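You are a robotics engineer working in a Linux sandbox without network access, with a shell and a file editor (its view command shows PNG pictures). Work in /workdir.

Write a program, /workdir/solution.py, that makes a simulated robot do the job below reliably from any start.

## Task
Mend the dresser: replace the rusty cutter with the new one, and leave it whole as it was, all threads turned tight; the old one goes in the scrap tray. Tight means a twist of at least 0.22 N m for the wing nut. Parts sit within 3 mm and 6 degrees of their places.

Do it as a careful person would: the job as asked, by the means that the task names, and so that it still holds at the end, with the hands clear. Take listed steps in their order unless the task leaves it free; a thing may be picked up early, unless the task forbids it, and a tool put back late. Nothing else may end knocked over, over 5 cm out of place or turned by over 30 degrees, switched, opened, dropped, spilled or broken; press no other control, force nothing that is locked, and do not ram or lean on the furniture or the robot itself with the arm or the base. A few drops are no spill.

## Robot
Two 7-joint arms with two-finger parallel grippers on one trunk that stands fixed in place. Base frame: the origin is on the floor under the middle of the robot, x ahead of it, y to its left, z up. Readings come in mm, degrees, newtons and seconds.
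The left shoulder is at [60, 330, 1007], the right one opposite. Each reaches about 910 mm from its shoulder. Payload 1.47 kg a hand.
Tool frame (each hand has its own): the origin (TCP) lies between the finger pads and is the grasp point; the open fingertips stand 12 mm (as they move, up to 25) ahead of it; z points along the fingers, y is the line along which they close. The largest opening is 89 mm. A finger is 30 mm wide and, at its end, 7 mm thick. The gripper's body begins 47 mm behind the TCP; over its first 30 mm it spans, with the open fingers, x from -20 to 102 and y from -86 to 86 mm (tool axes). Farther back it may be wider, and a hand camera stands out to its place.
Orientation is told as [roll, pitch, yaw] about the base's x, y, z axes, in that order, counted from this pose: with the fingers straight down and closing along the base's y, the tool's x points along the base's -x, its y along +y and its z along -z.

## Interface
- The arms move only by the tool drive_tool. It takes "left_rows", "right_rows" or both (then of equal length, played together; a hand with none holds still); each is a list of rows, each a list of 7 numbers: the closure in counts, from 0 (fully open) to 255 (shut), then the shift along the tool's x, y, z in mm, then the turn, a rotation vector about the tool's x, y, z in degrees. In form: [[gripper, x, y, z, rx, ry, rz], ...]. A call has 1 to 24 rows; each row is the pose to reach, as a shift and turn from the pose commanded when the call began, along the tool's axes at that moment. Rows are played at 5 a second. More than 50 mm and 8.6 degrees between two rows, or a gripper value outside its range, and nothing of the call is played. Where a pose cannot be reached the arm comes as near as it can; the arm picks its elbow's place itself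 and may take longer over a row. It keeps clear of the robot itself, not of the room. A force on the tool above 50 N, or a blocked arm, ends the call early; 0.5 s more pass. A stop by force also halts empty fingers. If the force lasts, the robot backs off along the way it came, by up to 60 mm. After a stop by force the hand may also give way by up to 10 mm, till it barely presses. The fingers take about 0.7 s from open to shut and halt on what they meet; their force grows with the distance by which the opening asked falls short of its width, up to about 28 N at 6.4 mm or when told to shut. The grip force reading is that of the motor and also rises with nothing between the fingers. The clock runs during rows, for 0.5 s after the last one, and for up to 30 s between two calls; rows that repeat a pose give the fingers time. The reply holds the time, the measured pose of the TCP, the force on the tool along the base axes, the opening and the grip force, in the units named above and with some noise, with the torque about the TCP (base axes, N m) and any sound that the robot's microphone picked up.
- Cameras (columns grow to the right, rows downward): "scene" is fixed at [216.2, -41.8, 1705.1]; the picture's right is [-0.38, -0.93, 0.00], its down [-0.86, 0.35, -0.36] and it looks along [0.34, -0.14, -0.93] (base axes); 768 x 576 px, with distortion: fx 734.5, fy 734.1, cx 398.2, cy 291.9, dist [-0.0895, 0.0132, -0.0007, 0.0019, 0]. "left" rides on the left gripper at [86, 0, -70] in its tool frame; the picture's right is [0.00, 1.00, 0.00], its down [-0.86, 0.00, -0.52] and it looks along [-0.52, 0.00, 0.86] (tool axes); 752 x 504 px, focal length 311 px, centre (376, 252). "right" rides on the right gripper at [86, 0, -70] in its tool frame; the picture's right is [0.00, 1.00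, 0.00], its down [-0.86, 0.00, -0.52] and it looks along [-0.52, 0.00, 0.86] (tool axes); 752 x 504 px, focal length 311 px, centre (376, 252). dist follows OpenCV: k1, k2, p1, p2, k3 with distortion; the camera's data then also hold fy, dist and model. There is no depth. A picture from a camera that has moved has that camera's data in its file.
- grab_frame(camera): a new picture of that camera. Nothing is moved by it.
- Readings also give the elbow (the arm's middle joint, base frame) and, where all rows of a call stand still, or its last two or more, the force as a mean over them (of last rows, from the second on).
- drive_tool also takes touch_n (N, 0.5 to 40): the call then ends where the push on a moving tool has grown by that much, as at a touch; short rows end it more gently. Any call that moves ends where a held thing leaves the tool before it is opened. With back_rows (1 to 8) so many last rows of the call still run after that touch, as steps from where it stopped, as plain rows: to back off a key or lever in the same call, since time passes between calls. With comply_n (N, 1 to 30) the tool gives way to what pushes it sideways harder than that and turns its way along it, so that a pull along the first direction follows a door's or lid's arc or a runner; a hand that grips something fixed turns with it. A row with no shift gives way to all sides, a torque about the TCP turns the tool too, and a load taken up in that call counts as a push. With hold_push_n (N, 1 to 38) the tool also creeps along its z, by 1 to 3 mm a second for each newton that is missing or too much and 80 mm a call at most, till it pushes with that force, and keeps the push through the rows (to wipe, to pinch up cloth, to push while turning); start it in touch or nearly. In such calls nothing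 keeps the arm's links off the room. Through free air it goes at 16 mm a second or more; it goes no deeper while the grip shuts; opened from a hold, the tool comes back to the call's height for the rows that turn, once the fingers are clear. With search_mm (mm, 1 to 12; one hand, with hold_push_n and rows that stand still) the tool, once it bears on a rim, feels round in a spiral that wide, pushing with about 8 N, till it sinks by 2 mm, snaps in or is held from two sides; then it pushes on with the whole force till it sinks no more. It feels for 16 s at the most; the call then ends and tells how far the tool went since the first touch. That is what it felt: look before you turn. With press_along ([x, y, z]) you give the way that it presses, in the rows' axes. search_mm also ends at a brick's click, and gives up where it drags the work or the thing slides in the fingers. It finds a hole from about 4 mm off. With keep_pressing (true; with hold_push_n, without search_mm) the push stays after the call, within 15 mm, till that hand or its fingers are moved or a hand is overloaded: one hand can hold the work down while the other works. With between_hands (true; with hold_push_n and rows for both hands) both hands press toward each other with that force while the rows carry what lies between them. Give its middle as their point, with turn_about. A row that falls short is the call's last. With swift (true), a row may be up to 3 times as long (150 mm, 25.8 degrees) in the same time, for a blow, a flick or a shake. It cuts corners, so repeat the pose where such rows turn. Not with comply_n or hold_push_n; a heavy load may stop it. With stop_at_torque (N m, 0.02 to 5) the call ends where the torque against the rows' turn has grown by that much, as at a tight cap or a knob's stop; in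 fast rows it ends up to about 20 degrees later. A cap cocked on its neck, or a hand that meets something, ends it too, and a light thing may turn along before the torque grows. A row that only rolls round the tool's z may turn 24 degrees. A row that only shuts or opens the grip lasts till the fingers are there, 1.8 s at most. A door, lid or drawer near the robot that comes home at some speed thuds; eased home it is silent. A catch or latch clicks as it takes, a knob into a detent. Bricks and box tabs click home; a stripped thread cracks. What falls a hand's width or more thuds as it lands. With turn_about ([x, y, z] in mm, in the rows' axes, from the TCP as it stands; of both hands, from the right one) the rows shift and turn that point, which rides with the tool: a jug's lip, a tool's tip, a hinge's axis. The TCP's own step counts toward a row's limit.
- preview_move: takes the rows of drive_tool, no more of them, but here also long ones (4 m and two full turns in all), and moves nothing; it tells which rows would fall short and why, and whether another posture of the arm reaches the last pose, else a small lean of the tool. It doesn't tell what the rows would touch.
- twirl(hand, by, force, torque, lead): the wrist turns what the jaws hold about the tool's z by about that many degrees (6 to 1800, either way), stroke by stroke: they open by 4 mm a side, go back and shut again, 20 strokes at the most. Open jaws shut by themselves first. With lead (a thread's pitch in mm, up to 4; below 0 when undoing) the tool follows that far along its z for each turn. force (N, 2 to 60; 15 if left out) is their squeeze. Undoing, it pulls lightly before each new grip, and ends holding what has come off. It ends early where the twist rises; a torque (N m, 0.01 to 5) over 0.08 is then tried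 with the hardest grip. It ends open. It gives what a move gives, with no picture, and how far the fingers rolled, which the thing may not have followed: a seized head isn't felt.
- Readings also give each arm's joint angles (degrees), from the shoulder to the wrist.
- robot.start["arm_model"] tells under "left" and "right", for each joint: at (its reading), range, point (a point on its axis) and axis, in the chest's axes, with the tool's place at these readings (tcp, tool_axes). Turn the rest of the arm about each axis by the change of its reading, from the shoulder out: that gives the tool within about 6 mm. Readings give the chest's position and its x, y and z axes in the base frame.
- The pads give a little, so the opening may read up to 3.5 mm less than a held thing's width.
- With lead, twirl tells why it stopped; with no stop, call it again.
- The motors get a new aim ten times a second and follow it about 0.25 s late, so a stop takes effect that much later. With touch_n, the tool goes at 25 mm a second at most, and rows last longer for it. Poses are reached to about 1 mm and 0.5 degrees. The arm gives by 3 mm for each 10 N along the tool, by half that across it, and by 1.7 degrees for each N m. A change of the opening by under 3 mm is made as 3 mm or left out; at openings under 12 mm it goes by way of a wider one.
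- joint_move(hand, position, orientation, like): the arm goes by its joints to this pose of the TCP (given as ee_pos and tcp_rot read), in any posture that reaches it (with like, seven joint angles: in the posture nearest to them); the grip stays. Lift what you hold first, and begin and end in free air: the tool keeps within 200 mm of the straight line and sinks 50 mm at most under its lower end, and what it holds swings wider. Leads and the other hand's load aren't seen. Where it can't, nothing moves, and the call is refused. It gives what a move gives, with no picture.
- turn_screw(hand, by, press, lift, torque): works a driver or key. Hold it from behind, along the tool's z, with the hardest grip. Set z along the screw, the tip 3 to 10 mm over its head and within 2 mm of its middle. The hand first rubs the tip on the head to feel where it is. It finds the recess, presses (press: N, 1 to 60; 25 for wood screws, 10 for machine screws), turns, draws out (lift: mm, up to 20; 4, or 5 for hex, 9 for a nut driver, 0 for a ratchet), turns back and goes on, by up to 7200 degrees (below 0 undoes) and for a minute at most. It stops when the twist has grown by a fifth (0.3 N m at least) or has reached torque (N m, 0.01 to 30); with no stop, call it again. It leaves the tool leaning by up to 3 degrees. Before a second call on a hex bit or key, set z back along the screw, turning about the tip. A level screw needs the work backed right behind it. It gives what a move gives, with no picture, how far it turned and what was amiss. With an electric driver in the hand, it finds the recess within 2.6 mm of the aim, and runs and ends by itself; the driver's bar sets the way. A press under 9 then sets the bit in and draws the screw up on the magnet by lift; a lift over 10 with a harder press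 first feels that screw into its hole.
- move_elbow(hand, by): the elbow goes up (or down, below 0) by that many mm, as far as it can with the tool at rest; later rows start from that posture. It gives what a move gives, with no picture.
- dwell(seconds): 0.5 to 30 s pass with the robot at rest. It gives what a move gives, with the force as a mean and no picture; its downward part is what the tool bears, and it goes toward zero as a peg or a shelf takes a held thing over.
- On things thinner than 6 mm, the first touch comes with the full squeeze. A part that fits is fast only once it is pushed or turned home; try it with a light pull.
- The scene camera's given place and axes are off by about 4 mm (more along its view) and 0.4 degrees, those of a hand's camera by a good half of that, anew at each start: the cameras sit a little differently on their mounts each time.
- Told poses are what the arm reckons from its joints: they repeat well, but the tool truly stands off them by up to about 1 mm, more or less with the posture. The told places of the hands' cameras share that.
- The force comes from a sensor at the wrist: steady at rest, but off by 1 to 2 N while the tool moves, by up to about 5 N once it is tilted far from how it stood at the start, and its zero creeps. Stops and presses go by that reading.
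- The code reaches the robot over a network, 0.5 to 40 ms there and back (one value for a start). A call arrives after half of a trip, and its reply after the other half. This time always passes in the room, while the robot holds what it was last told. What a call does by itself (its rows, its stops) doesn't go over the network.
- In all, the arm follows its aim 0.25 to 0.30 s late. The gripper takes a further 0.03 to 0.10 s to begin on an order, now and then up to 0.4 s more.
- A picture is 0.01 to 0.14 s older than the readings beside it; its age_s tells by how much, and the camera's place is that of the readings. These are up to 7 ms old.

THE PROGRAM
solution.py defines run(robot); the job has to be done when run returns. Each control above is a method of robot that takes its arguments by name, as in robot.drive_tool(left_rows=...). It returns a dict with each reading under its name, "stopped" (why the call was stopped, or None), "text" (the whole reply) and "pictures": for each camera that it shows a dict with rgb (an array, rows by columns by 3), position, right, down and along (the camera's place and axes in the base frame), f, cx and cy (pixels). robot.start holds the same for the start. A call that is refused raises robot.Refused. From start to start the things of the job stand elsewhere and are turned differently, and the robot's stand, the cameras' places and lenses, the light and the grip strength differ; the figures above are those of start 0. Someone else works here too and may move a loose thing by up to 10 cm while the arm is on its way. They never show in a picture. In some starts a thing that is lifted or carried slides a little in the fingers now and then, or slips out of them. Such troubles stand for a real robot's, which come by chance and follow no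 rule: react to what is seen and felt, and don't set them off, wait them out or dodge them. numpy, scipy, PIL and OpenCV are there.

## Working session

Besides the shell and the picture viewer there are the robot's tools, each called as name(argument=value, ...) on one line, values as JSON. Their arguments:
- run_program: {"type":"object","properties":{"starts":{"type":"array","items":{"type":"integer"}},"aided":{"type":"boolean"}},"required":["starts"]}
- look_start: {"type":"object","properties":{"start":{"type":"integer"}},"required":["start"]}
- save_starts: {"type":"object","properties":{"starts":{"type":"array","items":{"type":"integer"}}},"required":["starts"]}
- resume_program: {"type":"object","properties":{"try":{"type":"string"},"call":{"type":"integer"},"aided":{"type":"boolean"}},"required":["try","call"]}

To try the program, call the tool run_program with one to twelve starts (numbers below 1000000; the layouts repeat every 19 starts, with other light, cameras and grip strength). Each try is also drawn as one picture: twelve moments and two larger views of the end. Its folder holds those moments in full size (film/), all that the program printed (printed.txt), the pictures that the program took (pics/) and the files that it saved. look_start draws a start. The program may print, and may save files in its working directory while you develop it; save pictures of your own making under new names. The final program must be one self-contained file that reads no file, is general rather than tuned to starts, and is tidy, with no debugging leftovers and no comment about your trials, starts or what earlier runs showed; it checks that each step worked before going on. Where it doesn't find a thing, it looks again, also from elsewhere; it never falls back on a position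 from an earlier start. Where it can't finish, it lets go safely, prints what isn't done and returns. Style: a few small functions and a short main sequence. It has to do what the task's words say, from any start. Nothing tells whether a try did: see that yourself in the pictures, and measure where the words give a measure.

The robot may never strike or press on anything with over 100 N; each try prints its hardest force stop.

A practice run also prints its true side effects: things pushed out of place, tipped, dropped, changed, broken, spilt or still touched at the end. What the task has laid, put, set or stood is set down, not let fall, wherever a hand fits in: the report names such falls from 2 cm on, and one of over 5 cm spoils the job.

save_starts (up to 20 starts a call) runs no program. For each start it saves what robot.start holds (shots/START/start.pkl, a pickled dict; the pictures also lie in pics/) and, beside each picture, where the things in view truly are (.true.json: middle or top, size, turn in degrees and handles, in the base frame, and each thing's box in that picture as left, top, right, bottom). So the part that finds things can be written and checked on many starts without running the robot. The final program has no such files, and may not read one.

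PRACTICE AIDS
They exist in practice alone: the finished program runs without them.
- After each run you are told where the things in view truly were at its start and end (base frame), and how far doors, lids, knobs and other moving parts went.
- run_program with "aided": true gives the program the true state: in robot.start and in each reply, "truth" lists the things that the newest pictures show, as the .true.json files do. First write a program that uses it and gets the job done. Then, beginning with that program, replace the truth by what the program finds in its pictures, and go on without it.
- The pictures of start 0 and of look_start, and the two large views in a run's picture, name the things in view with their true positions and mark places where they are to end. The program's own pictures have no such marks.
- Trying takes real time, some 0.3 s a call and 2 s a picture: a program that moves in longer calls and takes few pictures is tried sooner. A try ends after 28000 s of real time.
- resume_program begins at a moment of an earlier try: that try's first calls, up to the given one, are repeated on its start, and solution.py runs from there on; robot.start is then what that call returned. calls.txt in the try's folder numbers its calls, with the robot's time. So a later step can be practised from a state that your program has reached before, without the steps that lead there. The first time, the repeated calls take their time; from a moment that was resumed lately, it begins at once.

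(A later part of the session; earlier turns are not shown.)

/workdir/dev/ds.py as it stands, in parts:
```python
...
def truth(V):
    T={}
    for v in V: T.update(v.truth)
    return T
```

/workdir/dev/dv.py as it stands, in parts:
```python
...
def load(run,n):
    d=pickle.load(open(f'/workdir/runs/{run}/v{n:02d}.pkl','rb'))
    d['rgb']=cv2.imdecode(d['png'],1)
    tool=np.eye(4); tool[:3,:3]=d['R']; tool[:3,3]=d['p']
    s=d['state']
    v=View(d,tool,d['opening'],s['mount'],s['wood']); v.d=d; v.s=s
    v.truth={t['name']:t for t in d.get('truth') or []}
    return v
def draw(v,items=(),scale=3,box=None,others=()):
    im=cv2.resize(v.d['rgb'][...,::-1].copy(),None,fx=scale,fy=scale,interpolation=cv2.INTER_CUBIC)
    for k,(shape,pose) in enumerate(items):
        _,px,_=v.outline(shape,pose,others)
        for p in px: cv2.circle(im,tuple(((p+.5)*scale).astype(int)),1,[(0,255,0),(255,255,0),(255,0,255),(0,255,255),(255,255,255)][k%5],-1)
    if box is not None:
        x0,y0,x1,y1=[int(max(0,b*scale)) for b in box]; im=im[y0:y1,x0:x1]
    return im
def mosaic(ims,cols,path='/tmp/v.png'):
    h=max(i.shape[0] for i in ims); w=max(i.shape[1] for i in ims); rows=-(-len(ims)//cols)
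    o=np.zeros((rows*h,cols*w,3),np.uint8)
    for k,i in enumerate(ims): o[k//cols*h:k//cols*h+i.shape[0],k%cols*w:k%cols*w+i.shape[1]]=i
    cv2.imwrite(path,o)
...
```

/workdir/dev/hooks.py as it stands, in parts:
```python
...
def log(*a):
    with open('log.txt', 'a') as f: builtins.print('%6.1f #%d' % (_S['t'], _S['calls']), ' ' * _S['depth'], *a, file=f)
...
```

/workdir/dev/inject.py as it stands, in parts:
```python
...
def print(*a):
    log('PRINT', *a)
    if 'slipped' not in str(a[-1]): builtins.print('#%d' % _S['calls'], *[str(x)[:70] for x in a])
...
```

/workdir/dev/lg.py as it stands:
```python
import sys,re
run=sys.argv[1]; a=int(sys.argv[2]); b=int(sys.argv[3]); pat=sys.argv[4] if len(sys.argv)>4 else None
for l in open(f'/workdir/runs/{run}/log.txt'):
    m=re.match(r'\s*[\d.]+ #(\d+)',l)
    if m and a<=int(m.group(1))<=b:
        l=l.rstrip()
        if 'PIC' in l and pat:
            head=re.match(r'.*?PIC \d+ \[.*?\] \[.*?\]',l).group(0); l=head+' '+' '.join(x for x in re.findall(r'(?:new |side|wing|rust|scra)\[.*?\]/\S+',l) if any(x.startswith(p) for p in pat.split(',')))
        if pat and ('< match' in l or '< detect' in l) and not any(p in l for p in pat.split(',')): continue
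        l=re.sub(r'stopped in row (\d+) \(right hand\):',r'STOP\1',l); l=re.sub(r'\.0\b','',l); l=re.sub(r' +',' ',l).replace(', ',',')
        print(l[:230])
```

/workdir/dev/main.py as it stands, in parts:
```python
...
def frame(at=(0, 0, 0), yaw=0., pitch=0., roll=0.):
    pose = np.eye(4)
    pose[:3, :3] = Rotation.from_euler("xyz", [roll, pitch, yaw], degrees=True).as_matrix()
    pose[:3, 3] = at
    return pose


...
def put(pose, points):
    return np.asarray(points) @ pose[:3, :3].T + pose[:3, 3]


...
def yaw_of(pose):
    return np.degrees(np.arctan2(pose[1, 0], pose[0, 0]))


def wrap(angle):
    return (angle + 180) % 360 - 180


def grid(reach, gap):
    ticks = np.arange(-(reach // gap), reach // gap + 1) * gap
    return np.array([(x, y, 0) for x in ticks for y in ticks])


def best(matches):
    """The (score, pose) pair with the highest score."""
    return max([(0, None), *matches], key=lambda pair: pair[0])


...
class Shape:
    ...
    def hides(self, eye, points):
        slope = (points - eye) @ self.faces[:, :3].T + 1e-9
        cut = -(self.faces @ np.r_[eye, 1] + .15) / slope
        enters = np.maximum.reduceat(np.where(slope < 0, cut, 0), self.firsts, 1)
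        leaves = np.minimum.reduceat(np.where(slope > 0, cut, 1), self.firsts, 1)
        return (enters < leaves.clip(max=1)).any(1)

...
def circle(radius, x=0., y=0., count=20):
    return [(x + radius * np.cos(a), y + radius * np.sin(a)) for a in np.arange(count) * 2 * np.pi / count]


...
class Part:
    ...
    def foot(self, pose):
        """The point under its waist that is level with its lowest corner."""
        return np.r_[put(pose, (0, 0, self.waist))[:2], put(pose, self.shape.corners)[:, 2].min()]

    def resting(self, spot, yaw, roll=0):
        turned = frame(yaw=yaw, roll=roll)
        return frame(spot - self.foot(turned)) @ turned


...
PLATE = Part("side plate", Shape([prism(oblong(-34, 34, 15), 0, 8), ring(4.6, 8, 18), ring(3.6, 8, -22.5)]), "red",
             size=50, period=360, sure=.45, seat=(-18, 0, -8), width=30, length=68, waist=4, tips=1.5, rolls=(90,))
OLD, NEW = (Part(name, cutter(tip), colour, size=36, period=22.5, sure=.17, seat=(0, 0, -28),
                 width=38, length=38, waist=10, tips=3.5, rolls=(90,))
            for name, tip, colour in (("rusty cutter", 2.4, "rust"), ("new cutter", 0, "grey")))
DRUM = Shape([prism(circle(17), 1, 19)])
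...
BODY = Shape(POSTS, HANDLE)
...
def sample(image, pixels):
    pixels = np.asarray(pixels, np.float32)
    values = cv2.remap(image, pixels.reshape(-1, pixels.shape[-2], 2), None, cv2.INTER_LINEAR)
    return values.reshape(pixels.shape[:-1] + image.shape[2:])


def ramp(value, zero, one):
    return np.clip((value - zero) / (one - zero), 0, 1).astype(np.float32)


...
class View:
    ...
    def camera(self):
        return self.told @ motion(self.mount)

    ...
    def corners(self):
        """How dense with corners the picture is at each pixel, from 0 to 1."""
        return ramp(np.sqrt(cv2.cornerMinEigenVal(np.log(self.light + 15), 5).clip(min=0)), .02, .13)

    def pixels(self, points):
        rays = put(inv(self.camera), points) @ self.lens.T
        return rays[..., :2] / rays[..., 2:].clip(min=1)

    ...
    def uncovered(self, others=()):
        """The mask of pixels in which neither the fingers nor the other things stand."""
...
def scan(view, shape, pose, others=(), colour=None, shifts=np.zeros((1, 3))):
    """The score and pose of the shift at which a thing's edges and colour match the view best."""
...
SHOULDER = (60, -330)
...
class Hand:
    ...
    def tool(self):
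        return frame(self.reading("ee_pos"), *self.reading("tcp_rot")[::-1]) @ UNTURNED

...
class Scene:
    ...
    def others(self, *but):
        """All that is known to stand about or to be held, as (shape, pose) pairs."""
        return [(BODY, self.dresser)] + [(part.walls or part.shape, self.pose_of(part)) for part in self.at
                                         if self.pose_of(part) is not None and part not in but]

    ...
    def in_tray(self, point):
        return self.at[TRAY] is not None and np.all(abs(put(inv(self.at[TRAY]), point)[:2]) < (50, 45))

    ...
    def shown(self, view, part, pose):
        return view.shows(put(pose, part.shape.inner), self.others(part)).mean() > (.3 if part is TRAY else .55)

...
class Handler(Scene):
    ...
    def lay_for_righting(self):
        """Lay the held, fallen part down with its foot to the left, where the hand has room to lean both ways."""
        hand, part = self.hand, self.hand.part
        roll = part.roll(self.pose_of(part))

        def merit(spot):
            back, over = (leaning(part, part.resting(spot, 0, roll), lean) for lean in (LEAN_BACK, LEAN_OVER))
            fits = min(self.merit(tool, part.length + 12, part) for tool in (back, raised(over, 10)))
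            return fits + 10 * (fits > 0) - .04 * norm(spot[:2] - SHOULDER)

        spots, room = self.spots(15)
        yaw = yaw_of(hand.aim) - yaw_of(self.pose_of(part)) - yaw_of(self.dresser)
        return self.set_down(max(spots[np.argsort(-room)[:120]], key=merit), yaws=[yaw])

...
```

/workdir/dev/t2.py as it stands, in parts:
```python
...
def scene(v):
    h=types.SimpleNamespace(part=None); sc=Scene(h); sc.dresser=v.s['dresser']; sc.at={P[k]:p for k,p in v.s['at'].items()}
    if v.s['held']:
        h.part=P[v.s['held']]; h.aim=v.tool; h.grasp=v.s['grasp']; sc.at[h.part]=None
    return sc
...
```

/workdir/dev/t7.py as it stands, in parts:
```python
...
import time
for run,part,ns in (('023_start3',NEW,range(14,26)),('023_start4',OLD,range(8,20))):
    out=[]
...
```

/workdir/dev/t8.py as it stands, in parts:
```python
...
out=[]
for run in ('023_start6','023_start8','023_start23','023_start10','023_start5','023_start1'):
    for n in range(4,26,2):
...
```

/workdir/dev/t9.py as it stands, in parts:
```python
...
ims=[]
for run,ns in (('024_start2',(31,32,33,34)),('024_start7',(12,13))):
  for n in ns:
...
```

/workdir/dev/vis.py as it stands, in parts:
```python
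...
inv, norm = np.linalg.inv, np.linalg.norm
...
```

View /tmp/v.png

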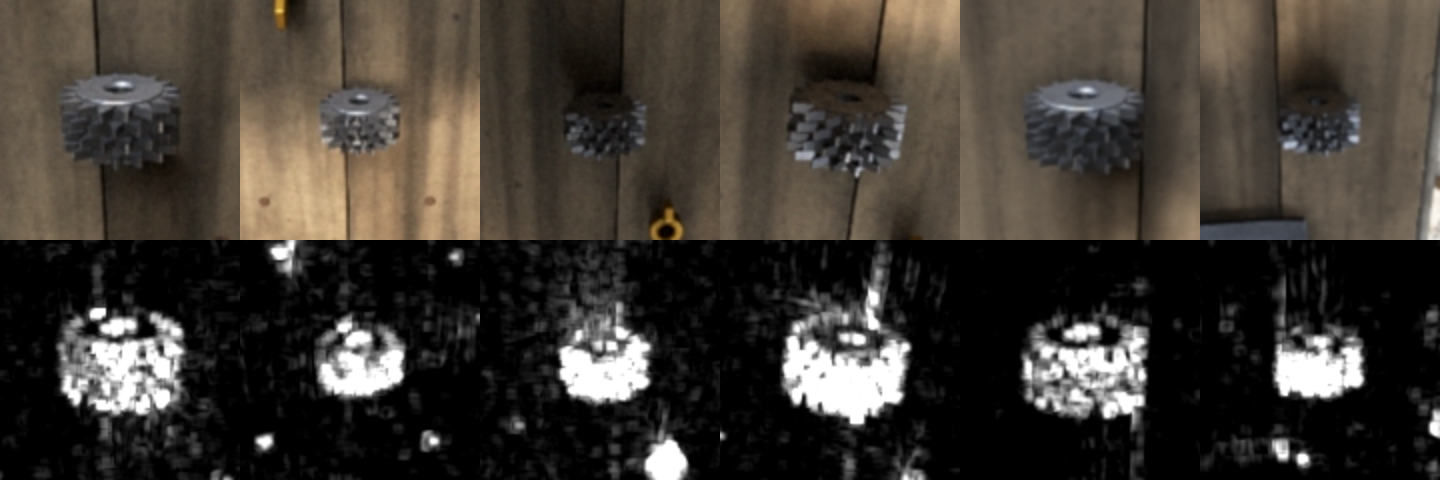

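```bash
cd /workdir/dev && cat > t10.py <<'E'
from t2 import *
ly=[];up=[]
for run in ('023_start3','023_start4','024_start2','024_start7','023_start6','023_start8','023_start23','023_start10'):
    for n in range(4,48):
        try: v=load(run,n)
        except: continue
        if v.s['dresser'] is None or len(v.s['at'])<4: continue
        sc=scene(v)
        for part in (OLD,NEW):
            t=v.truth.get(part.name)
            if t and t['centre'][2]<785 and v.s['held']!=part.name:
                c=np.array(t['centre'],float); spot=np.r_[c[:2]+(2,-3),sc.level+4*sc.in_tray(c)]; roll=90*(t['tilt']%180>45)
                if sc.shown(v,part,part.resting(spot,t['yaw'],roll)) and v.tool[2,3]>860:
                    if roll and (run[:3]=='024' or n<22): ly.append((v,sc,part,c,spot))
                    elif not roll and n%3==0 and n<26: up.append((v,sc,part,c,spot))
print(len(ly),len(up))
teeth = np.array([(x, y, z) for x, y in circle(18, count=36) for z in (2, 6, 10, 14, 18)])
def mt(view,guesses,shifts,others,hi,hx,hz,cor):
    halo = np.array([(x, 0, 10 + z) for x in np.linspace(-hx,hx,11) for z in np.linspace(-hz,hz,11) if abs(x) ==hx or abs(z) ==hz])
    free, found = view.uncovered(others), []
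    A=np.where(free,cor,.5); B=np.where(free,cor,0)
    for pose in guesses:
        facing = teeth[~DRUM.hides(put(inv(pose), view.camera[:3, 3]), teeth)]
        moves = (view.pixels(pose[:3, 3] + shifts) - view.pixels(pose[:3, 3]))[:, None]
        s=sample(A,view.pixels(put(pose,facing))+moves).mean(1)-sample(B,view.pixels(put(pose,halo))+moves).mean(1)
        found.append((s.max(), frame(shifts[s.argmax()]) @ pose))
    return best(found)
for lo,hi,hx,hz in ((.02,.13,24,20),(.02,.09,24,20),(.02,.11,25,24),(.02,.09,25,24),(.025,.09,24,22)):
    print(lo,hi,hx,hz)
    for dd in (ly,up):
        out=[]
        for v,sc,part,c,spot in dd:
            cor=ramp(np.sqrt(cv2.cornerMinEigenVal(np.log(v.light + 15), 5).clip(min=0)), lo,hi)
            s,p=mt(v,[part.resting(spot,y,90) for y in np.arange(0,180,7.5)],grid(10,1),sc.others(part),hi,hx,hz,cor)
            out.append('%.0f/%.0f/%.0f'%(100*s,norm(part.foot(p)[:2]-c[:2]),abs(wrap(4*yaw_of(p))/4)) if dd is ly else int(100*s))
        print('  ',*(out if dd is ly else sorted(out)[-8:]))
E
python3 t10.py
```

```text
37 43
0.02 0.13 24 20
   78/5/0 88/0/0 92/2/0 82/5/0 75/2/0 90/2/0 73/4/7 92/2/0 65/4/8 89/3/8 66/11/15 96/0/8 61/5/8 89/1/0 67/9/8 96/1/8 68/5/8 93/1/0 72/7/0 97/0/8 63/3/8 88/2/8 66/1/0 73/1/8 79/3/8 82/1/8 65/1/0 87/1/0 83/1/0 69/1/0 87/1/0 82/1/0 81/1/0 66/1/0 88/2/0 84/2/0 81/1/0
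   61 62 63 63 64 65 68 70
0.02 0.09 24 20
   81/5/0 91/1/0 89/2/0 82/6/0 78/4/8 93/2/0 72/5/7 96/2/0 64/3/15 91/2/8 69/10/8 98/1/8 62/6/15 89/2/0 68/12/8 97/1/8 68/5/8 92/1/0 71/8/0 98/0/8 63/4/8 90/3/8 80/1/0 81/1/8 80/3/8 85/1/8 83/1/0 91/1/0 91/1/0 83/2/8 92/1/0 89/0/0 88/1/0 82/1/0 92/2/0 91/1/0 87/1/0
   64 65 65 66 66 68 73 74
0.02 0.11 25 24
   82/3/0 92/1/0 95/0/0 86/4/8 84/1/0 93/1/8 77/4/7 94/4/0 65/4/8 89/3/8 67/13/8 96/1/8 62/6/15 90/2/0 71/8/0 98/1/8 68/7/8 94/3/0 77/8/0 98/1/0 64/4/8 89/2/8 74/1/8 82/1/15 84/1/0 89/1/8 74/1/0 91/2/0 91/1/0 78/0/8 94/1/0 89/2/8 87/2/8 75/1/0 94/3/0 91/3/0 88/3/8
   72 73 74 76 77 77 79 81
0.02 0.09 25 24
   83/3/0 93/1/0 94/1/8 86/5/15 83/1/7 95/1/8 76/4/7 95/4/0 65/4/8 90/3/8 69/13/8 96/1/8 62/6/15 90/4/0 71/8/0 98/1/8 68/7/15 94/3/0 77/8/0 99/1/0 64/4/8 89/2/15 81/1/0 87/1/8 84/2/8 91/1/8 83/1/0 94/2/0 95/2/0 86/0/8 96/1/0 93/3/0 91/2/8 82/1/0 96/3/0 94/2/0 92/3/8
   76 76 76 77 79 79 80 83
0.025 0.09 24 22
   84/4/0 92/1/0 93/1/0 84/6/0 83/4/8 95/2/0 75/5/7 96/2/0 65/4/8 92/3/8 70/11/8 99/1/8 63/6/15 91/1/0 69/9/8 98/1/8 69/7/15 94/2/0 74/9/0 99/0/8 65/3/8 92/2/8 82/1/0 87/1/8 86/1/0 90/1/8 82/1/0 94/1/0 94/1/0 85/2/0 97/3/0 91/3/0 90/1/0 84/1/0 98/3/0 94/3/0 90/3/8
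   71 73 74 74 74 74 78 82
```

```bash
cd /workdir/dev && python3 - <<'E'
s=open('main.py').read()
def rep(a,b):
    global s
    assert s.count(a)==1,(s.count(a),a)
    s=s.replace(a,b)
rep(".clip(min=0)), .02, .13)",".clip(min=0)), .02, .09)")
rep("return fits + 10 * (fits > 0) - .04 * norm(spot[:2] - SHOULDER)","return fits + 10 * (fits > 0) - .04 * norm(spot[:2] - (350, -50))")
rep('''        """Lay the held, fallen part down with its foot to the left, where the hand has room to lean both ways."""''','''        """Lay the held, fallen part before the chest with its foot to the left, where the hand can lean both ways."""''')
open('main.py','w').write(s)
E
sed -i 's/^SEED, MOST.*/SEED, MOST, P_DROP = 0, 6, dict(win=.5, sid=.45, rus=.5, new=.5)/' inject.py
cat main.py hooks.py inject.py > ../solution.py
```

```text
(no output)
```

run_program(starts=[1,3,4,5,10,9,11,12], aided=true)

```text
start 1: the program ran to its end; ended at 867 s after 272 calls; force stops 0; side effects: wd worn on the floor; wd worn was dropped, not set down; picture: runs/025_start1/film.png
truly, at the start (base frame, mm): new cutter middle [521.0, -283.0, 770.0], turned 95.0 degrees; side plate middle [610.0, -130.0, 828.0], turned -90.0 degrees; wing nut middle [610.0, -148.0, 842.0], turned -90.0 degrees; rusty cutter middle [610.0, -148.0, 814.0], turned -90.0 degrees; scrap tray top [501.0, -132.0, 764.0], turned -109.0 degrees; scrap tray middle [501.0, -132.0, 774.0], turned -109.0 degrees; microfibre cloth middle [621.0, 279.0, 763.0], its own corners [[447.0, 440.0, 763.0], [462.0, 116.0, 764.0], [785.0, 125.0, 763.0], [770.0, 448.0, 765.0]], 100% lying open
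truly, at the end (base frame, mm): new cutter middle [521.0, -283.0, 770.0], turned 95.0 degrees; side plate middle [470.0, 21.0, 764.0], turned -75.0 degrees; wing nut middle [541.0, -56.0, 770.0], turned 86.0 degrees; rusty cutter middle [1469.0, 18.0, 19.0], turned -19.0 degrees; scrap tray top [501.0, -132.0, 764.0], turned -109.0 degrees; scrap tray middle [501.0, -132.0, 774.0], turned -109.0 degrees; leaflet middle [876.0, -130.0, 893.0], turned -94.0 degrees
#96 DROP wing [-70  92 -31] -> (array([-70,  91, -62]), 0) ok
#121 DROP rust [ 0  0 27] -> (array([ -1,   0, -18]), 0) ok
#160 DROP rust [-30   4  28] -> (array([ 857,  165, -813]), 90) LOST
#160 Setback: the rusty cutter is not in sight
#188 Setback: the rusty cutter is not in sight
#216 Setback: the rusty cutter is not in sight
#244 Setback: the rusty cutter is not in sight
#272 Setback: the rusty cutter is not in sight
#272 Not done: put the rusty cutter in the scrap tray; fit the new cutter; put the si

start 3: the program ran to its end; ended at 1364 s after 334 calls; force stops 0; side effects: wd cutter on the floor; picture: runs/025_start3/film.png
truly, at the start (base frame, mm): new cutter middle [493.0, -265.0, 770.0], turned 41.0 degrees; side plate middle [610.0, -180.0, 828.0], turned -90.0 degrees; wing nut middle [610.0, -198.0, 842.0], turned -90.0 degrees; rusty cutter middle [610.0, -198.0, 814.0], turned -90.0 degrees; scrap tray top [649.0, -292.0, 764.0], turned 89.0 degrees
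truly, at the end (base frame, mm): new cutter middle [251.0, -112.0, 10.0], turned -119.0 degrees; side plate middle [483.0, -7.0, 764.0], turned -75.0 degrees; wing nut middle [493.0, -99.0, 768.0], turned -152.0 degrees; rusty cutter middle [650.0, -290.0, 774.0], turned 31.0 degrees; scrap tray top [649.0, -292.0, 764.0], turned 89.0 degrees; scrap tray middle [649.0, -292.0, 774.0], turned 89.0 degrees; leaflet middle [822.0, -177.0, 893.0], turned -92.0 degrees
#95 DROP wing [-7  7 27] -> (array([-117,   98,  -63]), 90) ok
#121 DROP rust [ 39 -92 -35] -> (array([ 39, -92, -57]), 0) ok
#142 DROP new  [-29 -16  28] -> (array([-178,  -41,  -52]), 90) ok
#179 DROP new  [-167  -16  -16] -> (array([-359,   85, -821]), 0) WRONG <[ 673.4 -247.2  763.8] y14.6 t0.0>
#212 Setback: the new cutter is not in sight
#241 Setback: the new cutter is not in sight
#278 Setback: the new cutter is not in sight
#306 Setback: the new cutter is not in sight
#334 Setback: the new cutter is not in sight
#334 Not done: fit the new cutter; put the side plate back; screw the wing nut on tig

start 4: the program ran to its end; ended at 750 s after 242 calls; force stops 0; side effects: wd worn was dropped, not set down; picture: runs/025_start4/film.png
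truly, at the start (base frame, mm): new cutter middle [345.0, -265.0, 770.0], turned 177.0 degrees; side plate middle [510.0, -130.0, 828.0], turned -90.0 degrees; wing nut middle [510.0, -148.0, 842.0], turned -90.0 degrees; rusty cutter middle [510.0, -148.0, 814.0], turned -90.0 degrees; scrap tray top [525.0, -265.0, 764.0], turned -172.0 degrees; scrap tray middle [525.0, -265.0, 774.0], turned -172.0 degrees; microfibre cloth middle [521.0, 279.0, 763.0], its own corners [[347.0, 440.0, 763.0], [362.0, 116.0, 764.0], [685.0, 125.0, 763.0], [670.0, 448.0, 765.0]], 100% lying open; leaflet middle [762.0, -104.0, 893.0], turned -89.0 degrees
truly, at the end (base frame, mm): new cutter middle [424.0, -90.0, 778.0], turned 42.0 degrees; side plate middle [442.0, -100.0, 764.0], turned -68.0 degrees; wing nut middle [380.0, -148.0, 770.0], turned 127.0 degrees; rusty cutter middle [511.0, -267.0, 774.0], turned 81.0 degrees; scrap tray top [524.0, -269.0, 764.0], turned -169.0 degrees; scrap tray middle [524.0, -269.0, 774.0], turned -169.0 degrees; leaflet middle [762.0, -104.0, 893.0], turned -89.0 degrees; microfibre cloth middle [521.0, 279.0, 763.0], its own corners [[347.0, 440.0, 763.0], [362.0, 116.0, 764.0], [685.0, 125.0, 763.0], [670.0, 448.0, 765.0]], 100% lying open
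#95 DROP wing [-34  18  28] -> (array([-129,    0,  -62]), 0) ok
#108 DROP side [-70  68  -6] -> (array([-69,  52, -68]), 0) ok
#121 DROP rust [ 0 -4 26] -> (array([   0, -116,  -58]), 0) ok
#127 Setback: the new cutter is no longer between the fingers
#150 DROP new  [-29 -29  28] -> (array([-119,  128,  -53]), 90) ok
#194 DROP new  [-87  59 -29] -> (array([-86,  58, -54]), 180) ok
#211 DROP new  [-90  59 -36] -> (array([-85,  58, -54]), 180) ok
#217 Setback: the new cutter is no longer between the fingers
#229 Setback: the new cutter is no longer between the fingers
#241 Setback: the new cutter is no longer between the fingers
#242 Not done: fit the new cutter; put the side plate back; screw the wing nut on tig

start 5: the program ran to its end; ended at 550 s after 225 calls; force stops 0; side effects: none; picture: runs/025_start5/film.png
truly, at the start (base frame, mm): new cutter middle [490.0, -354.0, 770.0], turned 25.0 degrees; side plate middle [560.0, -180.0, 828.0], turned -90.0 degrees; wing nut middle [560.0, -198.0, 842.0], turned -90.0 degrees; rusty cutter middle [560.0, -198.0, 814.0], turned -90.0 degrees; scrap tray top [444.0, -192.0, 764.0], turned -80.0 degrees; scrap tray middle [444.0, -192.0, 774.0], turned -80.0 degrees
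truly, at the end (base frame, mm): new cutter middle [560.0, -198.0, 814.0], turned 44.0 degrees; side plate middle [560.0, -180.0, 828.0], turned -91.0 degrees; wing nut middle [523.0, -160.0, 770.0], turned 82.0 degrees; rusty cutter middle [463.0, -193.0, 774.0], turned -128.0 degrees; scrap tray top [444.0, -192.0, 764.0], turned -80.0 degrees; scrap tray middle [444.0, -192.0, 774.0], turned -80.0 degrees; leaflet middle [750.0, -192.0, 893.0], turned -94.0 degrees; microfibre cloth middle [571.0, 229.0, 763.0], its own corners [[397.0, 390.0, 763.0], [412.0, 66.0, 764.0], [735.0, 75.0, 763.0], [720.0, 398.0, 765.0]], 100% lying open
#95 DROP wing [-35  38  25] -> (array([-35,  38, -61]), 0) ok
#108 DROP side [-72  85 -18] -> (array([-74,  95, -67]), 0) ok
#122 DROP rust [-96   5 -31] -> (array([-95,   5, -57]), 0) ok
#176 Setback: something is under the hand
#186 Setback: something is under the hand
#193 Setback: something is under the hand
#203 Setback: something is under the hand
#210 Setback: something is under the hand
#217 Setback: something is under the hand
#224 Setback: something is under the hand
#225 Not done: screw the wing nut on tight; see that the rusty cutter is still in the

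start 10: the program ran to its end; ended at 696 s after 285 calls; force stops 0; side effects: none; picture: runs/025_start10/film.png
truly, at the start (base frame, mm): new cutter middle [522.0, -255.0, 770.0], turned -172.0 degrees; side plate middle [610.0, -180.0, 828.0], turned -90.0 degrees; wing nut middle [610.0, -198.0, 842.0], turned -90.0 degrees; rusty cutter middle [610.0, -198.0, 814.0], turned -90.0 degrees; scrap tray top [635.0, -312.0, 764.0], turned -90.0 degrees; scrap tray middle [635.0, -312.0, 774.0], turned -90.0 degrees
truly, at the end (base frame, mm): new cutter middle [610.0, -198.0, 814.0], turned -157.0 degrees; side plate middle [611.0, -180.0, 828.0], turned -90.0 degrees; wing nut middle [610.0, -198.0, 842.0], turned -132.0 degrees; rusty cutter middle [636.0, -303.0, 774.0], turned -173.0 degrees; scrap tray top [635.0, -312.0, 764.0], turned -90.0 degrees; scrap tray middle [635.0, -312.0, 774.0], turned -90.0 degrees; leaflet middle [856.0, -188.0, 893.0], turned -91.0 degrees
#90 DROP wing [-98  89 -35] -> (array([-98,  88, -61]), 0) ok
#116 DROP rust [  23 -104  -31] -> (array([  25, -103,  -57]), 0) ok
#150 DROP side [-32  59  28] -> (array([-72,  38, -56]), 90) ok
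#220 Setback: the wing nut does not sit in its place
#285 The dresser is mended.

start 9: the program ran to its end; ended at 687 s after 261 calls; force stops 0; side effects: none; picture: runs/025_start9/film.png
truly, at the start (base frame, mm): new cutter middle [429.0, -345.0, 770.0], turned -68.0 degrees; side plate middle [560.0, -230.0, 828.0], turned -90.0 degrees; wing nut middle [560.0, -248.0, 842.0], turned -90.0 degrees; rusty cutter middle [560.0, -248.0, 814.0], turned -90.0 degrees; scrap tray top [587.0, -332.0, 764.0], turned -90.0 degrees; scrap tray middle [587.0, -332.0, 774.0], turned -90.0 degrees
truly, at the end (base frame, mm): new cutter middle [429.0, -345.0, 770.0], turned -68.0 degrees; side plate middle [560.0, -230.0, 828.0], turned -90.0 degrees; wing nut middle [548.0, -243.0, 842.0], turned 73.0 degrees; rusty cutter middle [560.0, -248.0, 814.0], turned -90.0 degrees; scrap tray top [587.0, -332.0, 764.0], turned -90.0 degrees; scrap tray middle [587.0, -332.0, 774.0], turned -90.0 degrees; leaflet middle [789.0, -241.0, 893.0], turned -90.0 degrees
#121 DROP wing [-13   6  28] -> (array([-13,   5,  10]), 0) LOST
#121 Setback: the wing nut is not in sight
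#149 Setback: the wing nut is not in sight
#177 Setback: the wing nut is not in sight
#205 Setback: the wing nut is not in sight
#233 Setback: the wing nut is not in sight
#261 Setback: the wing nut is not in sight
#261 Not done: take the wing nut off; take the side plate off; put the rusty cutter i

start 11: the program ran to its end; ended at 659 s after 262 calls; force stops 0; side effects: wd worn was dropped, not set down; picture: runs/025_start11/film.png
truly, at the start (base frame, mm): new cutter middle [530.0, -132.0, 770.0], turned -134.0 degrees; side plate middle [610.0, -180.0, 828.0], turned -90.0 degrees; wing nut middle [610.0, -198.0, 842.0], turned -90.0 degrees; rusty cutter middle [610.0, -198.0, 814.0], turned -90.0 degrees; scrap tray top [620.0, -291.0, 764.0], turned -158.0 degrees; microfibre cloth middle [621.0, 229.0, 763.0], its own corners [[447.0, 390.0, 763.0], [462.0, 66.0, 764.0], [785.0, 75.0, 763.0], [770.0, 398.0, 765.0]], 100% lying open
truly, at the end (base frame, mm): new cutter middle [610.0, -198.0, 814.0], turned 22.0 degrees; side plate middle [610.0, -180.0, 828.0], turned -90.0 degrees; wing nut middle [610.0, -198.0, 842.0], turned 43.0 degrees; rusty cutter middle [650.0, -311.0, 782.0], turned 64.0 degrees; scrap tray top [622.0, -292.0, 764.0], turned -159.0 degrees; scrap tray middle [622.0, -292.0, 774.0], turned -159.0 degrees; leaflet middle [844.0, -181.0, 893.0], turned -97.0 degrees
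#96 DROP wing [-159 -101  -36] -> (array([-159, -101,  -62]), 0) ok
#110 DROP side [-74 112 -25] -> (array([-82, 112, -58]), 17) WRONG <[525.1 -84.4 760.2] y-74.7 t0.0>
#125 DROP rust [  5 -45  24] -> (array([  40, -114,  -50]), 90) ok
#262 The dresser is mended.

start 12: the program ran to its end; ended at 848 s after 345 calls; force stops 0; side effects: none; picture: runs/025_start12/film.png
truly, at the start (base frame, mm): new cutter middle [370.0, -291.0, 770.0], turned 131.0 degrees; side plate middle [510.0, -230.0, 828.0], turned -90.0 degrees; wing nut middle [510.0, -248.0, 842.0], turned -90.0 degrees; rusty cutter middle [510.0, -248.0, 814.0], turned -90.0 degrees; scrap tray top [517.0, -373.0, 764.0], turned 137.0 degrees; scrap tray middle [517.0, -373.0, 774.0], turned 137.0 degrees; microfibre cloth middle [521.0, 179.0, 763.0], its own corners [[347.0, 340.0, 763.0], [362.0, 16.0, 764.0], [685.0, 25.0, 763.0], [670.0, 348.0, 765.0]], 100% lying open; leaflet middle [730.0, -205.0, 893.0], turned -84.0 degrees
truly, at the end (base frame, mm): new cutter middle [510.0, -248.0, 814.0], turned 135.0 degrees; side plate middle [510.0, -230.0, 828.0], turned -90.0 degrees; wing nut middle [510.0, -248.0, 842.0], turned -140.0 degrees; rusty cutter middle [518.0, -358.0, 774.0], turned -130.0 degrees; scrap tray top [517.0, -373.0, 764.0], turned 137.0 degrees; scrap tray middle [517.0, -373.0, 774.0], turned 137.0 degrees; leaflet middle [730.0, -205.0, 893.0], turned -84.0 degrees; microfibre cloth middle [521.0, 179.0, 763.0], its own corners [[347.0, 340.0, 763.0], [362.0, 16.0, 764.0], [685.0, 25.0, 763.0], [670.0, 348.0, 765.0]], 100% lying open; charger clip jaw middle [610.0, 420.0, 772.0], turned to -0.0 degrees (shut 0.0, open 22.0)
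truly, parts that move: charger clip jaw turns from 0 (shut) to 22 (open) degrees: -0 at the start, -0 to -0 on the way, -0 at the end
#89 DROP wing [-80  73 -26] -> (array([-79,  72, -61]), 0) ok
#115 DROP rust [   7 -110  -31] -> (array([   7, -109,  -57]), 0) ok
#147 DROP side [-74 100 -24] -> (array([-73,  92, -62]), 22) WRONG <[ 438.2 -158.6  759.8] y-75.4 t0.0>
#176 DROP side [-50  73  14] -> (array([-67,  32, -67]), 180) ok
#206 DROP side [-66 101  -6] -> (array([-72, 104, -67]), 180) ok
#220 DROP side [-115  115  -35] -> (array([-114,  115,  -67]), 180) ok
#345 The dresser is mended.
```

```bash
cd /workdir/dev && python3 lg.py 025_start5 168 205 wing | grep -v '= (0,None)' | cut -c1-190; python3 lg.py 025_start10 212 226 wing | grep -v '= (0,None)' | cut -c1-190
```

```text
 394.4 #168 . joint [512.2,-161.5,894.5] [0.1,0.1,174.4] F [0.5,0.5,0.1] M 0.01 o 46.4 el -138
 394.4 #169 PIC 19 [512.2,-161.5,894.5] [0.1,0.1,174.4] wing[523,-160,770]/82/0
 398.8 #170 . joint [521.2,-201.8,969.3] [0,0.2,89.7] F [0.2,0.4,0.1] M 0.01 o 46.4 el -157
 400.2 #171 . drive [521.4,-201.8,969.6] [0,0.2,89.8] F [0.5,0.4,0.1] M 0.01 o 89 el -157
 400.2 #172 PIC 20 [521.4,-201.8,969.6] [0,0.2,89.8] wing[523,-160,770]/82/0
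 400.2 #172 < match . wing nut = (0.28,<[841. -0.3 759.6] y67.1 t0>)
 400.2 #172 < match . wing nut = (0.06,<[830.9 -3.1 768.1] y81.8 t90>)
 400.2 #172 < match . wing nut = (0.11,<[831.5 -5.7 772.3] y83.8 t121>)
 400.2 #172 < match . wing nut = (0.62,<[ 521.2 -160.2 759.6] y82.9 t0>)
 400.2 #172 < match . wing nut = (0.08,<[ 525.8 -158.5 772.3] y-53.3 t121>)
 400.2 #172 < detect . . wing nut = (0.62,<[ 521.2 -160.2 759.6] y82.9 t0>)
 400.2 #172 < choose_grip . wing nut <[ 521.2 -160.2 759.6] y82.9 t0> = (<[ 512.3 -161.4 785.6] y7.9 t180>,57.71,41.71,False)
 414.5 #173 . joint [512.1,-161.6,894.4] [0.2,-0.1,-171.9] F [0.3,0.5,0.1] M 0.01 o 89 el -139
 415.9 #174 . drive [512.1,-161.5,894.5] [0.2,-0.1,-171.9] F [0.4,0.5,0.1] M 0 o 57.9 el -139
 420 #175 . drive {'touch_n': 6} [512.7,-161.3,817.2] [0.3,-0.1,-172] F [0.3,1,0.6] M 0 o 57.9 el -121 STOP18 the force on the tool changed by as much as was asked; the commanded pose now li
 421 #176 . drive {'touch_n': 6} [512.4,-160.9,817.2] [0.3,-0.1,-172] F [-0.3,1,2] M 0 o 57.9 el -121 STOP2 the force on the tool changed by as much as was asked; the commanded pose now lies
 421 #176 PRINT Setback: something is under the hand
 421 #176 > recover .
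 423.2 #177 . drive [512,-161.1,894.1] [0.1,-0.1,-171.9] F [0.1,0.5,0] M -0.01 o 57.9 el -142
 423.2 #177 > screw_on .
 423.2 #177 > mount . wing nut
 423.2 #177 > take . wing nut
 423.2 #177 < choose_grip . wing nut <[ 521.2 -160.2 759.6] y82.9 t0> = (<[ 512.9 -156.8 785.6] y-22.1 t180>,47.71,41.71,False)
 425.1 #178 . joint [513.1,-156.1,894.4] [0.2,0,157.9] F [0.4,0.3,0] M 0 o 57.9 el -120
 425.1 #179 PIC 21 [513.1,-156.1,894.4] [0.2,0,157.9] wing[523,-160,770]/82/0
 429.2 #180 . joint [521,-199.8,970.3] [-0.2,-0.1,89.8] F [0.1,0.6,0] M 0.01 o 57.9 el -157
 430.5 #181 . drive [520.9,-199.8,969.2] [-0.2,-0.1,89.8] F [0.4,0.6,0] M 0 o 89 el -157
 430.5 #182 PIC 22 [520.9,-199.8,969.2] [-0.2,-0.1,89.8] wing[523,-160,770]/82/0
 430.5 #182 < match . wing nut = (0.29,<[841.8 -1.1 759.6] y66.6 t0>)
 430.5 #182 < match . wing nut = (0.07,<[831.9 -3.4 768.1] y81.7 t90>)
 430.5 #182 < match . wing nut = (0.12,<[832.5 -6.2 772.3] y83.6 t121>)
 430.5 #182 < match . wing nut = (0.62,<[ 521.2 -160.2 759.6] y82.9 t0>)
 430.5 #182 < match . wing nut = (0.01,<[ 525.8 -158.1 772.3] y-52.2 t121>)
 430.5 #182 < detect . . wing nut = (0.62,<[ 521.2 -160.2 759.6] y82.9 t0>)
 430.5 #182 < choose_grip . wing nut <[ 521.2 -160.2 759.6] y82.9 t0> = (<[ 512.8 -156.8 785.6] y-22.1 t180>,47.71,41.71,False)
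 444.3 #183 . joint [512.8,-156.6,894.6] [-0.1,-0.2,157.9] F [0.4,0.7,0.2] M 0.01 o 89 el -138
 445.7 #184 . drive [513,-156.9,894.5] [-0.1,-0.2,157.9] F [0.4,0.5,-0.1] M 0 o 48 el -138
 449.8 #185 . drive {'touch_n': 6} [513.7,-157,818.9] [-0.2,-0.1,157.8] F [0.4,-0.4,1.6] M -0.02 o 48 el -119 STOP18 the force on the tool changed by as much as was asked; the commanded pose
 450.8 #186 . drive {'touch_n': 6} [513.6,-157,818.6] [-0.3,-0.1,157.8] F [0.2,-0.5,1.6] M -0.01 o 48 el -119 STOP3 the force on the tool changed by as much as was asked; the commanded pose 
 450.8 #186 PRINT Setback: something is under the hand
 450.8 #186 > recover .
 453 #187 . drive [512.6,-157,894.1] [-0.1,-0.1,157.9] F [0.6,0.4,-0.1] M -0.01 o 48 el -138
 453 #187 > screw_on .
 453 #187 > mount . wing nut
 453 #187 > take . wing nut
 453 #187 < choose_grip . wing nut <[ 521.2 -160.2 759.6] y82.9 t0> = (<[ 512.9 -163.7 785.8] y-157.1 t180>,44.57,38.57,False)
 457.4 #188 . joint [513,-163.4,894.5] [-0.2,0.1,22.8] F [0.4,0.2,-0.1] M 0 o 48 el -131
 457.4 #189 PIC 23 [513,-163.4,894.5] [-0.2,0.1,22.8] wing[523,-160,770]/82/0
 457.4 #189 < match . wing nut = (0.62,<[ 521.9 -160.9 759.6] y82.4 t0>)
 457.4 #189 < match . wing nut = (0.08,<[ 513.2 -161.7 768.1] y92.1 t90>)
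 457.4 #189 < match . wing nut = (0.31,<[ 514.5 -160.8 772.3] y90.1 t121>)
 457.4 #189 < choose_grip . wing nut <[ 521.9 -160.9 759.6] y82.4 t0> = (<[ 513.6 -164.4 785.8] y-157.6 t180>,44.57,38.57,False)
 463.8 #190 . joint [513.4,-164.4,894.3] [-0.2,0.1,22.3] F [0.4,0.5,0.1] M 0 o 48 el -131
 464.7 #191 . drive [513.4,-164.4,894.3] [-0.2,0.1,22.3] F [0.4,0.5,0] M 0.01 o 44.2 el -131
 468.7 #192 . drive {'touch_n': 6} [514.3,-164.9,819.2] [-0.3,0.1,22.2] F [0.3,-0.1,0.3] M 0 o 44.2 el -113 STOP17 the force on the tool changed by as much as was asked; the commanded pose n
 469.7 #193 . drive {'touch_n': 6} [514,-164.1,819.4] [-0.3,0.1,22.3] F [0.3,0.4,0.3] M 0 o 44.2 el -113 STOP2 the force on the tool changed by as much as was asked; the commanded pose now l
 469.7 #193 PRINT Setback: something is under the hand
 469.7 #193 > recover .
 471.9 #194 . drive [513.4,-163.7,894.7] [-0.2,0,22.3] F [0,0.3,-0.2] M 0.01 o 44.2 el -128
 471.9 #194 > screw_on .
 471.9 #194 > mount . wing nut
 471.9 #194 > take . wing nut
 471.9 #194 < choose_grip . wing nut <[ 521.9 -160.9 759.6] y82.4 t0> = (<[ 513. -162.1 785.6] y7.4 t180>,47.71,41.71,False)
 476.9 #195 . joint [512.6,-161.6,894.6] [0,-0.1,-172.5] F [0.1,0.2,0.1] M 0 o 44.2 el -142
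 476.9 #196 PIC 24 [512.6,-161.6,894.6] [0,-0.1,-172.5] wing[523,-160,770]/82/0
 481.1 #197 . joint [522.3,-121.1,969.4] [0.1,0.2,-90.2] F [0.3,0.2,-0.2] M 0 o 44.2 el -156
 482.5 #198 . drive [522.3,-121.1,969.3] [0.1,0.2,-90.2] F [0.3,0.3,-0.1] M 0 o 89 el -156
 482.5 #199 PIC 25 [522.3,-121.1,969.3] [0.1,0.2,-90.2] wing[523,-160,770]/82/0
 482.5 #199 < match . wing nut = (0.58,<[ 521.1 -161. 759.6] y82.6 t0>)
 482.5 #199 < match . wing nut = (0.09,<[ 519.3 -151.5 768.1] y29.6 t90>)
 482.5 #199 < match . wing nut = (0.13,<[ 520.1 -154.8 772.3] y28.7 t121>)
 482.5 #199 < match . wing nut = (0.00,<[ 854.5 -150.6 759.6] y145.4 t0>)
 482.5 #199 < match . wing nut = (0.41,<[ 873.6 -137.3 768.1] y-30.4 t90>)
 482.5 #199 < match . wing nut = (0.40,<[ 866.1 -135.3 772.3] y-7 t121>)
 482.5 #199 < detect . . wing nut = (0.58,<[ 521.1 -161. 759.6] y82.6 t0>)
 482.5 #199 < choose_grip . wing nut <[ 521.1 -161. 759.6] y82.6 t0> = (<[ 512.2 -162.2 785.6] y7.6 t180>,57.71,41.71,False)
 494.5 #200 . joint [512.1,-161.5,894.3] [-0.2,-0.3,-172.6] F [0,0.1,-0.1] M 0 o 89 el -140
 495.9 #201 . drive [512.1,-161.6,894.4] [-0.2,-0.2,-172.6] F [0.1,0.1,0.1] M 0 o 57.6 el -140
 500 #202 . drive {'touch_n': 6} [512.9,-162.2,817.3] [-0.1,-0.2,-172.6] F [-0.4,0.6,1.3] M -0.01 o 57.6 el -121 STOP18 the force on the tool changed by as much as was asked; the commanded p
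 501 #203 . drive {'touch_n': 6} [512.6,-161.9,817.3] [0,-0.2,-172.6] F [0.2,0.7,0.9] M 0.01 o 57.6 el -122 STOP3 the force on the tool changed by as much as was asked; the commanded pose no
 501 #203 PRINT Setback: something is under the hand
 501 #203 > recover .
 503.2 #204 . drive [512.2,-162.3,894.3] [-0.2,-0.2,-172.6] F [0.3,0.4,-0.2] M 0 o 57.6 el -142
 503.2 #204 > screw_on .
 503.2 #204 > mount . wing nut
 503.2 #204 > take . wing nut
 503.2 #204 < choose_grip . wing nut <[ 521.1 -161. 759.6] y82.6 t0> = (<[ 514. -166.5 786.2] y37.6 t180>,38.81,32.81,False)
 505.3 #205 . joint [513.9,-167.1,894.6] [0,-0.1,-142.4] F [0.2,0,0] M 0 o 57.6 el -143
 541.4 #212 . drive [503.1,-127.6,823.3] [0,0.1,76.3] F [0.3,-0.3,-0.5] M -0.02 o 16.8 el -112
 548.8 #213 . drive {'touch_n': 6} [570,-172.3,880.6] [0.2,-0.1,-163.4] F [0.5,0,-0.1] M -0.02 o 16.8 el -192
 552 #214 . drive {'touch_n': 6} [610.3,-199.8,887.9] [0.2,0,-90.2] F [0.3,-0.1,-0.7] M -0.02 o 16.8 el -220
 552 #215 PIC 27 [610.3,-199.8,887.9] [0.2,0,-90.2] wing[610,-201,871]/-90/0
 552 #215 < match . wing nut = (0.55,<[ 611. -203.8 858.7] y-89.9 t0.7>)
 552 #215 grasp [ -4. -0.6 -29.2 -1. -0.2 -179.7] dresser <[ 610.6 -200.9 832. ] y-89.8 t0>
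 553.7 #216 . drive [610.4,-197.2,879.4] [-0.1,0.4,-90.3] F [0.4,-0.5,-0.9] M -0.01 o 16.8 el -218
 555.9 #217 . drive {'touch_n': 6} [610.3,-197,866.7] [-0.1,0.4,-90.3] F [-0.9,-0.5,2.1] M -0.01 o 16.8 el -214
 557 #218 . drive [610.2,-197,865.7] [-0.1,0.4,-90.3] F [0.1,-0.1,0] M -0.01 o 32.8 el -213
 558.2 #219 . drive [609.9,-197,895.9] [0,0.4,-90.3] F [0.2,-0.1,-0.5] M -0.02 o 32.8 el -224
 558.2 #220 PIC 28 [609.9,-197,895.9] [0,0.4,-90.3] wing[610,-198,850]/-90/0
 558.2 #220 < match . wing nut = (0.78,<[ 610.7 -198.7 839.5] y-90.1 t0>)
 558.2 #220 < seated . wing nut 7.50 = False
 558.2 #220 PRINT Setback: the wing nut does not sit in its place
 558.2 #220 > recover .
 558.2 #220 > screw_on .
 558.2 #220 > mount . wing nut
 560.1 #221 . joint [611.1,-201,895.3] [0,0.1,-89.9] F [0.2,-0.3,-0.5] M -0.02 o 32.8 el -156
 561.3 #222 . drive [611.1,-201,895.1] [-0.1,0.1,-89.9] F [0.3,-0.3,-0.6] M -0.02 o 54 el -156
 563 #223 . drive {'touch_n': 6} [610.8,-201.2,866.8] [-0.1,0.1,-89.9] F [0.4,-0.5,-0.3] M -0.02 o 54 el -151
 564.4 #224 . drive [610.3,-201.4,867] [-0.2,0.1,-89.9] F [-1.6,-0.1,0.2] M -0.01 o 16.8 el -151
 568.3 #225 . drive {'stop_at_torque': 0.15} [610.1,-196.5,866.2] [0.1,-0.2,90.5] F [-1.6,4.9,0.3] M 0.02 o 16.4 el -94
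 570.1 #226 . drive [610.1,-196.4,866.2] [0.1,-0.2,90.5] F [0.1,-0.3,-0.5] M -0.02 o 52.8 el -93
```

```bash
cd /workdir/dev && grep -E "grasp|calibrate" ../runs/025_start10/log.txt | cut -c1-170; cat > t11.py <<'E'
from t2 import *
ims=[]
for n in (27,28):
    v=load('025_start10',n); sc=scene(v); print(v.mount, sc.dresser[:3,3], v.d.get('age_s'))
    oth=sc.others()[1:]
    for y in (-201,-198.5):
        d=sc.dresser.copy(); d[1,3]=y; print(n,y,scan(v,BODY,d,oth)[0], scan(v,PLATE.shape,d@frame(PLATE.seat),sc.others(PLATE))[0])
    d=sc.dresser.copy(); d[1,3]=-200.9
    x,y=v.pixels(d[:3,3]); ims.append(draw(v,[(BODY,d),(PLATE.shape,d@frame(PLATE.seat))],4,(x-90,y-130,x+90,y+90),oth))
mosaic(ims,2)
E
python3 t11.py
```

```text
  17.7 #8   < calibrate = (<[ 611.  -199.8  833.2] y-89.8 t0.0>, (., ., .))
  46.6 #19   < calibrate = (<[ 610.7 -199.5  832. ] y-89.9 t0.0>, (., ., ., ., .))
 290.4 #127    grasp [  0.5  -0.6 -27.4  -0.4   0.3 -75.2] dresser <[ 610.8 -198.8  832. ] y-89.8 t0.0>
 511.3 #199    grasp [  0.    0.3 -27.1  -0.    0.3   0.2] dresser <[ 610.7 -199.   832. ] y-89.8 t0.0>
 552.0 #215     grasp [  -4.    -0.6  -29.2   -1.    -0.2 -179.7] dresser <[ 610.6 -200.9  832. ] y-89.8 t0.0>
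[ 1.65 -0.92 -1.65  0.32 -0.37 -0.13] [ 610.63 -200.87  832.  ] 0.023
27 -201 0.6000636268950253 0.5541161612684967
27 -198.5 0.6702559741820536 0.715668323566479
[ 1.65 -0.92 -1.65  0.32 -0.37 -0.13] [ 610.63 -200.87  832.  ] 0.026
28 -201 0.6818577032716722 0.5973500666347117
28 -198.5 0.6834183632793918 0.7110462757966935
```

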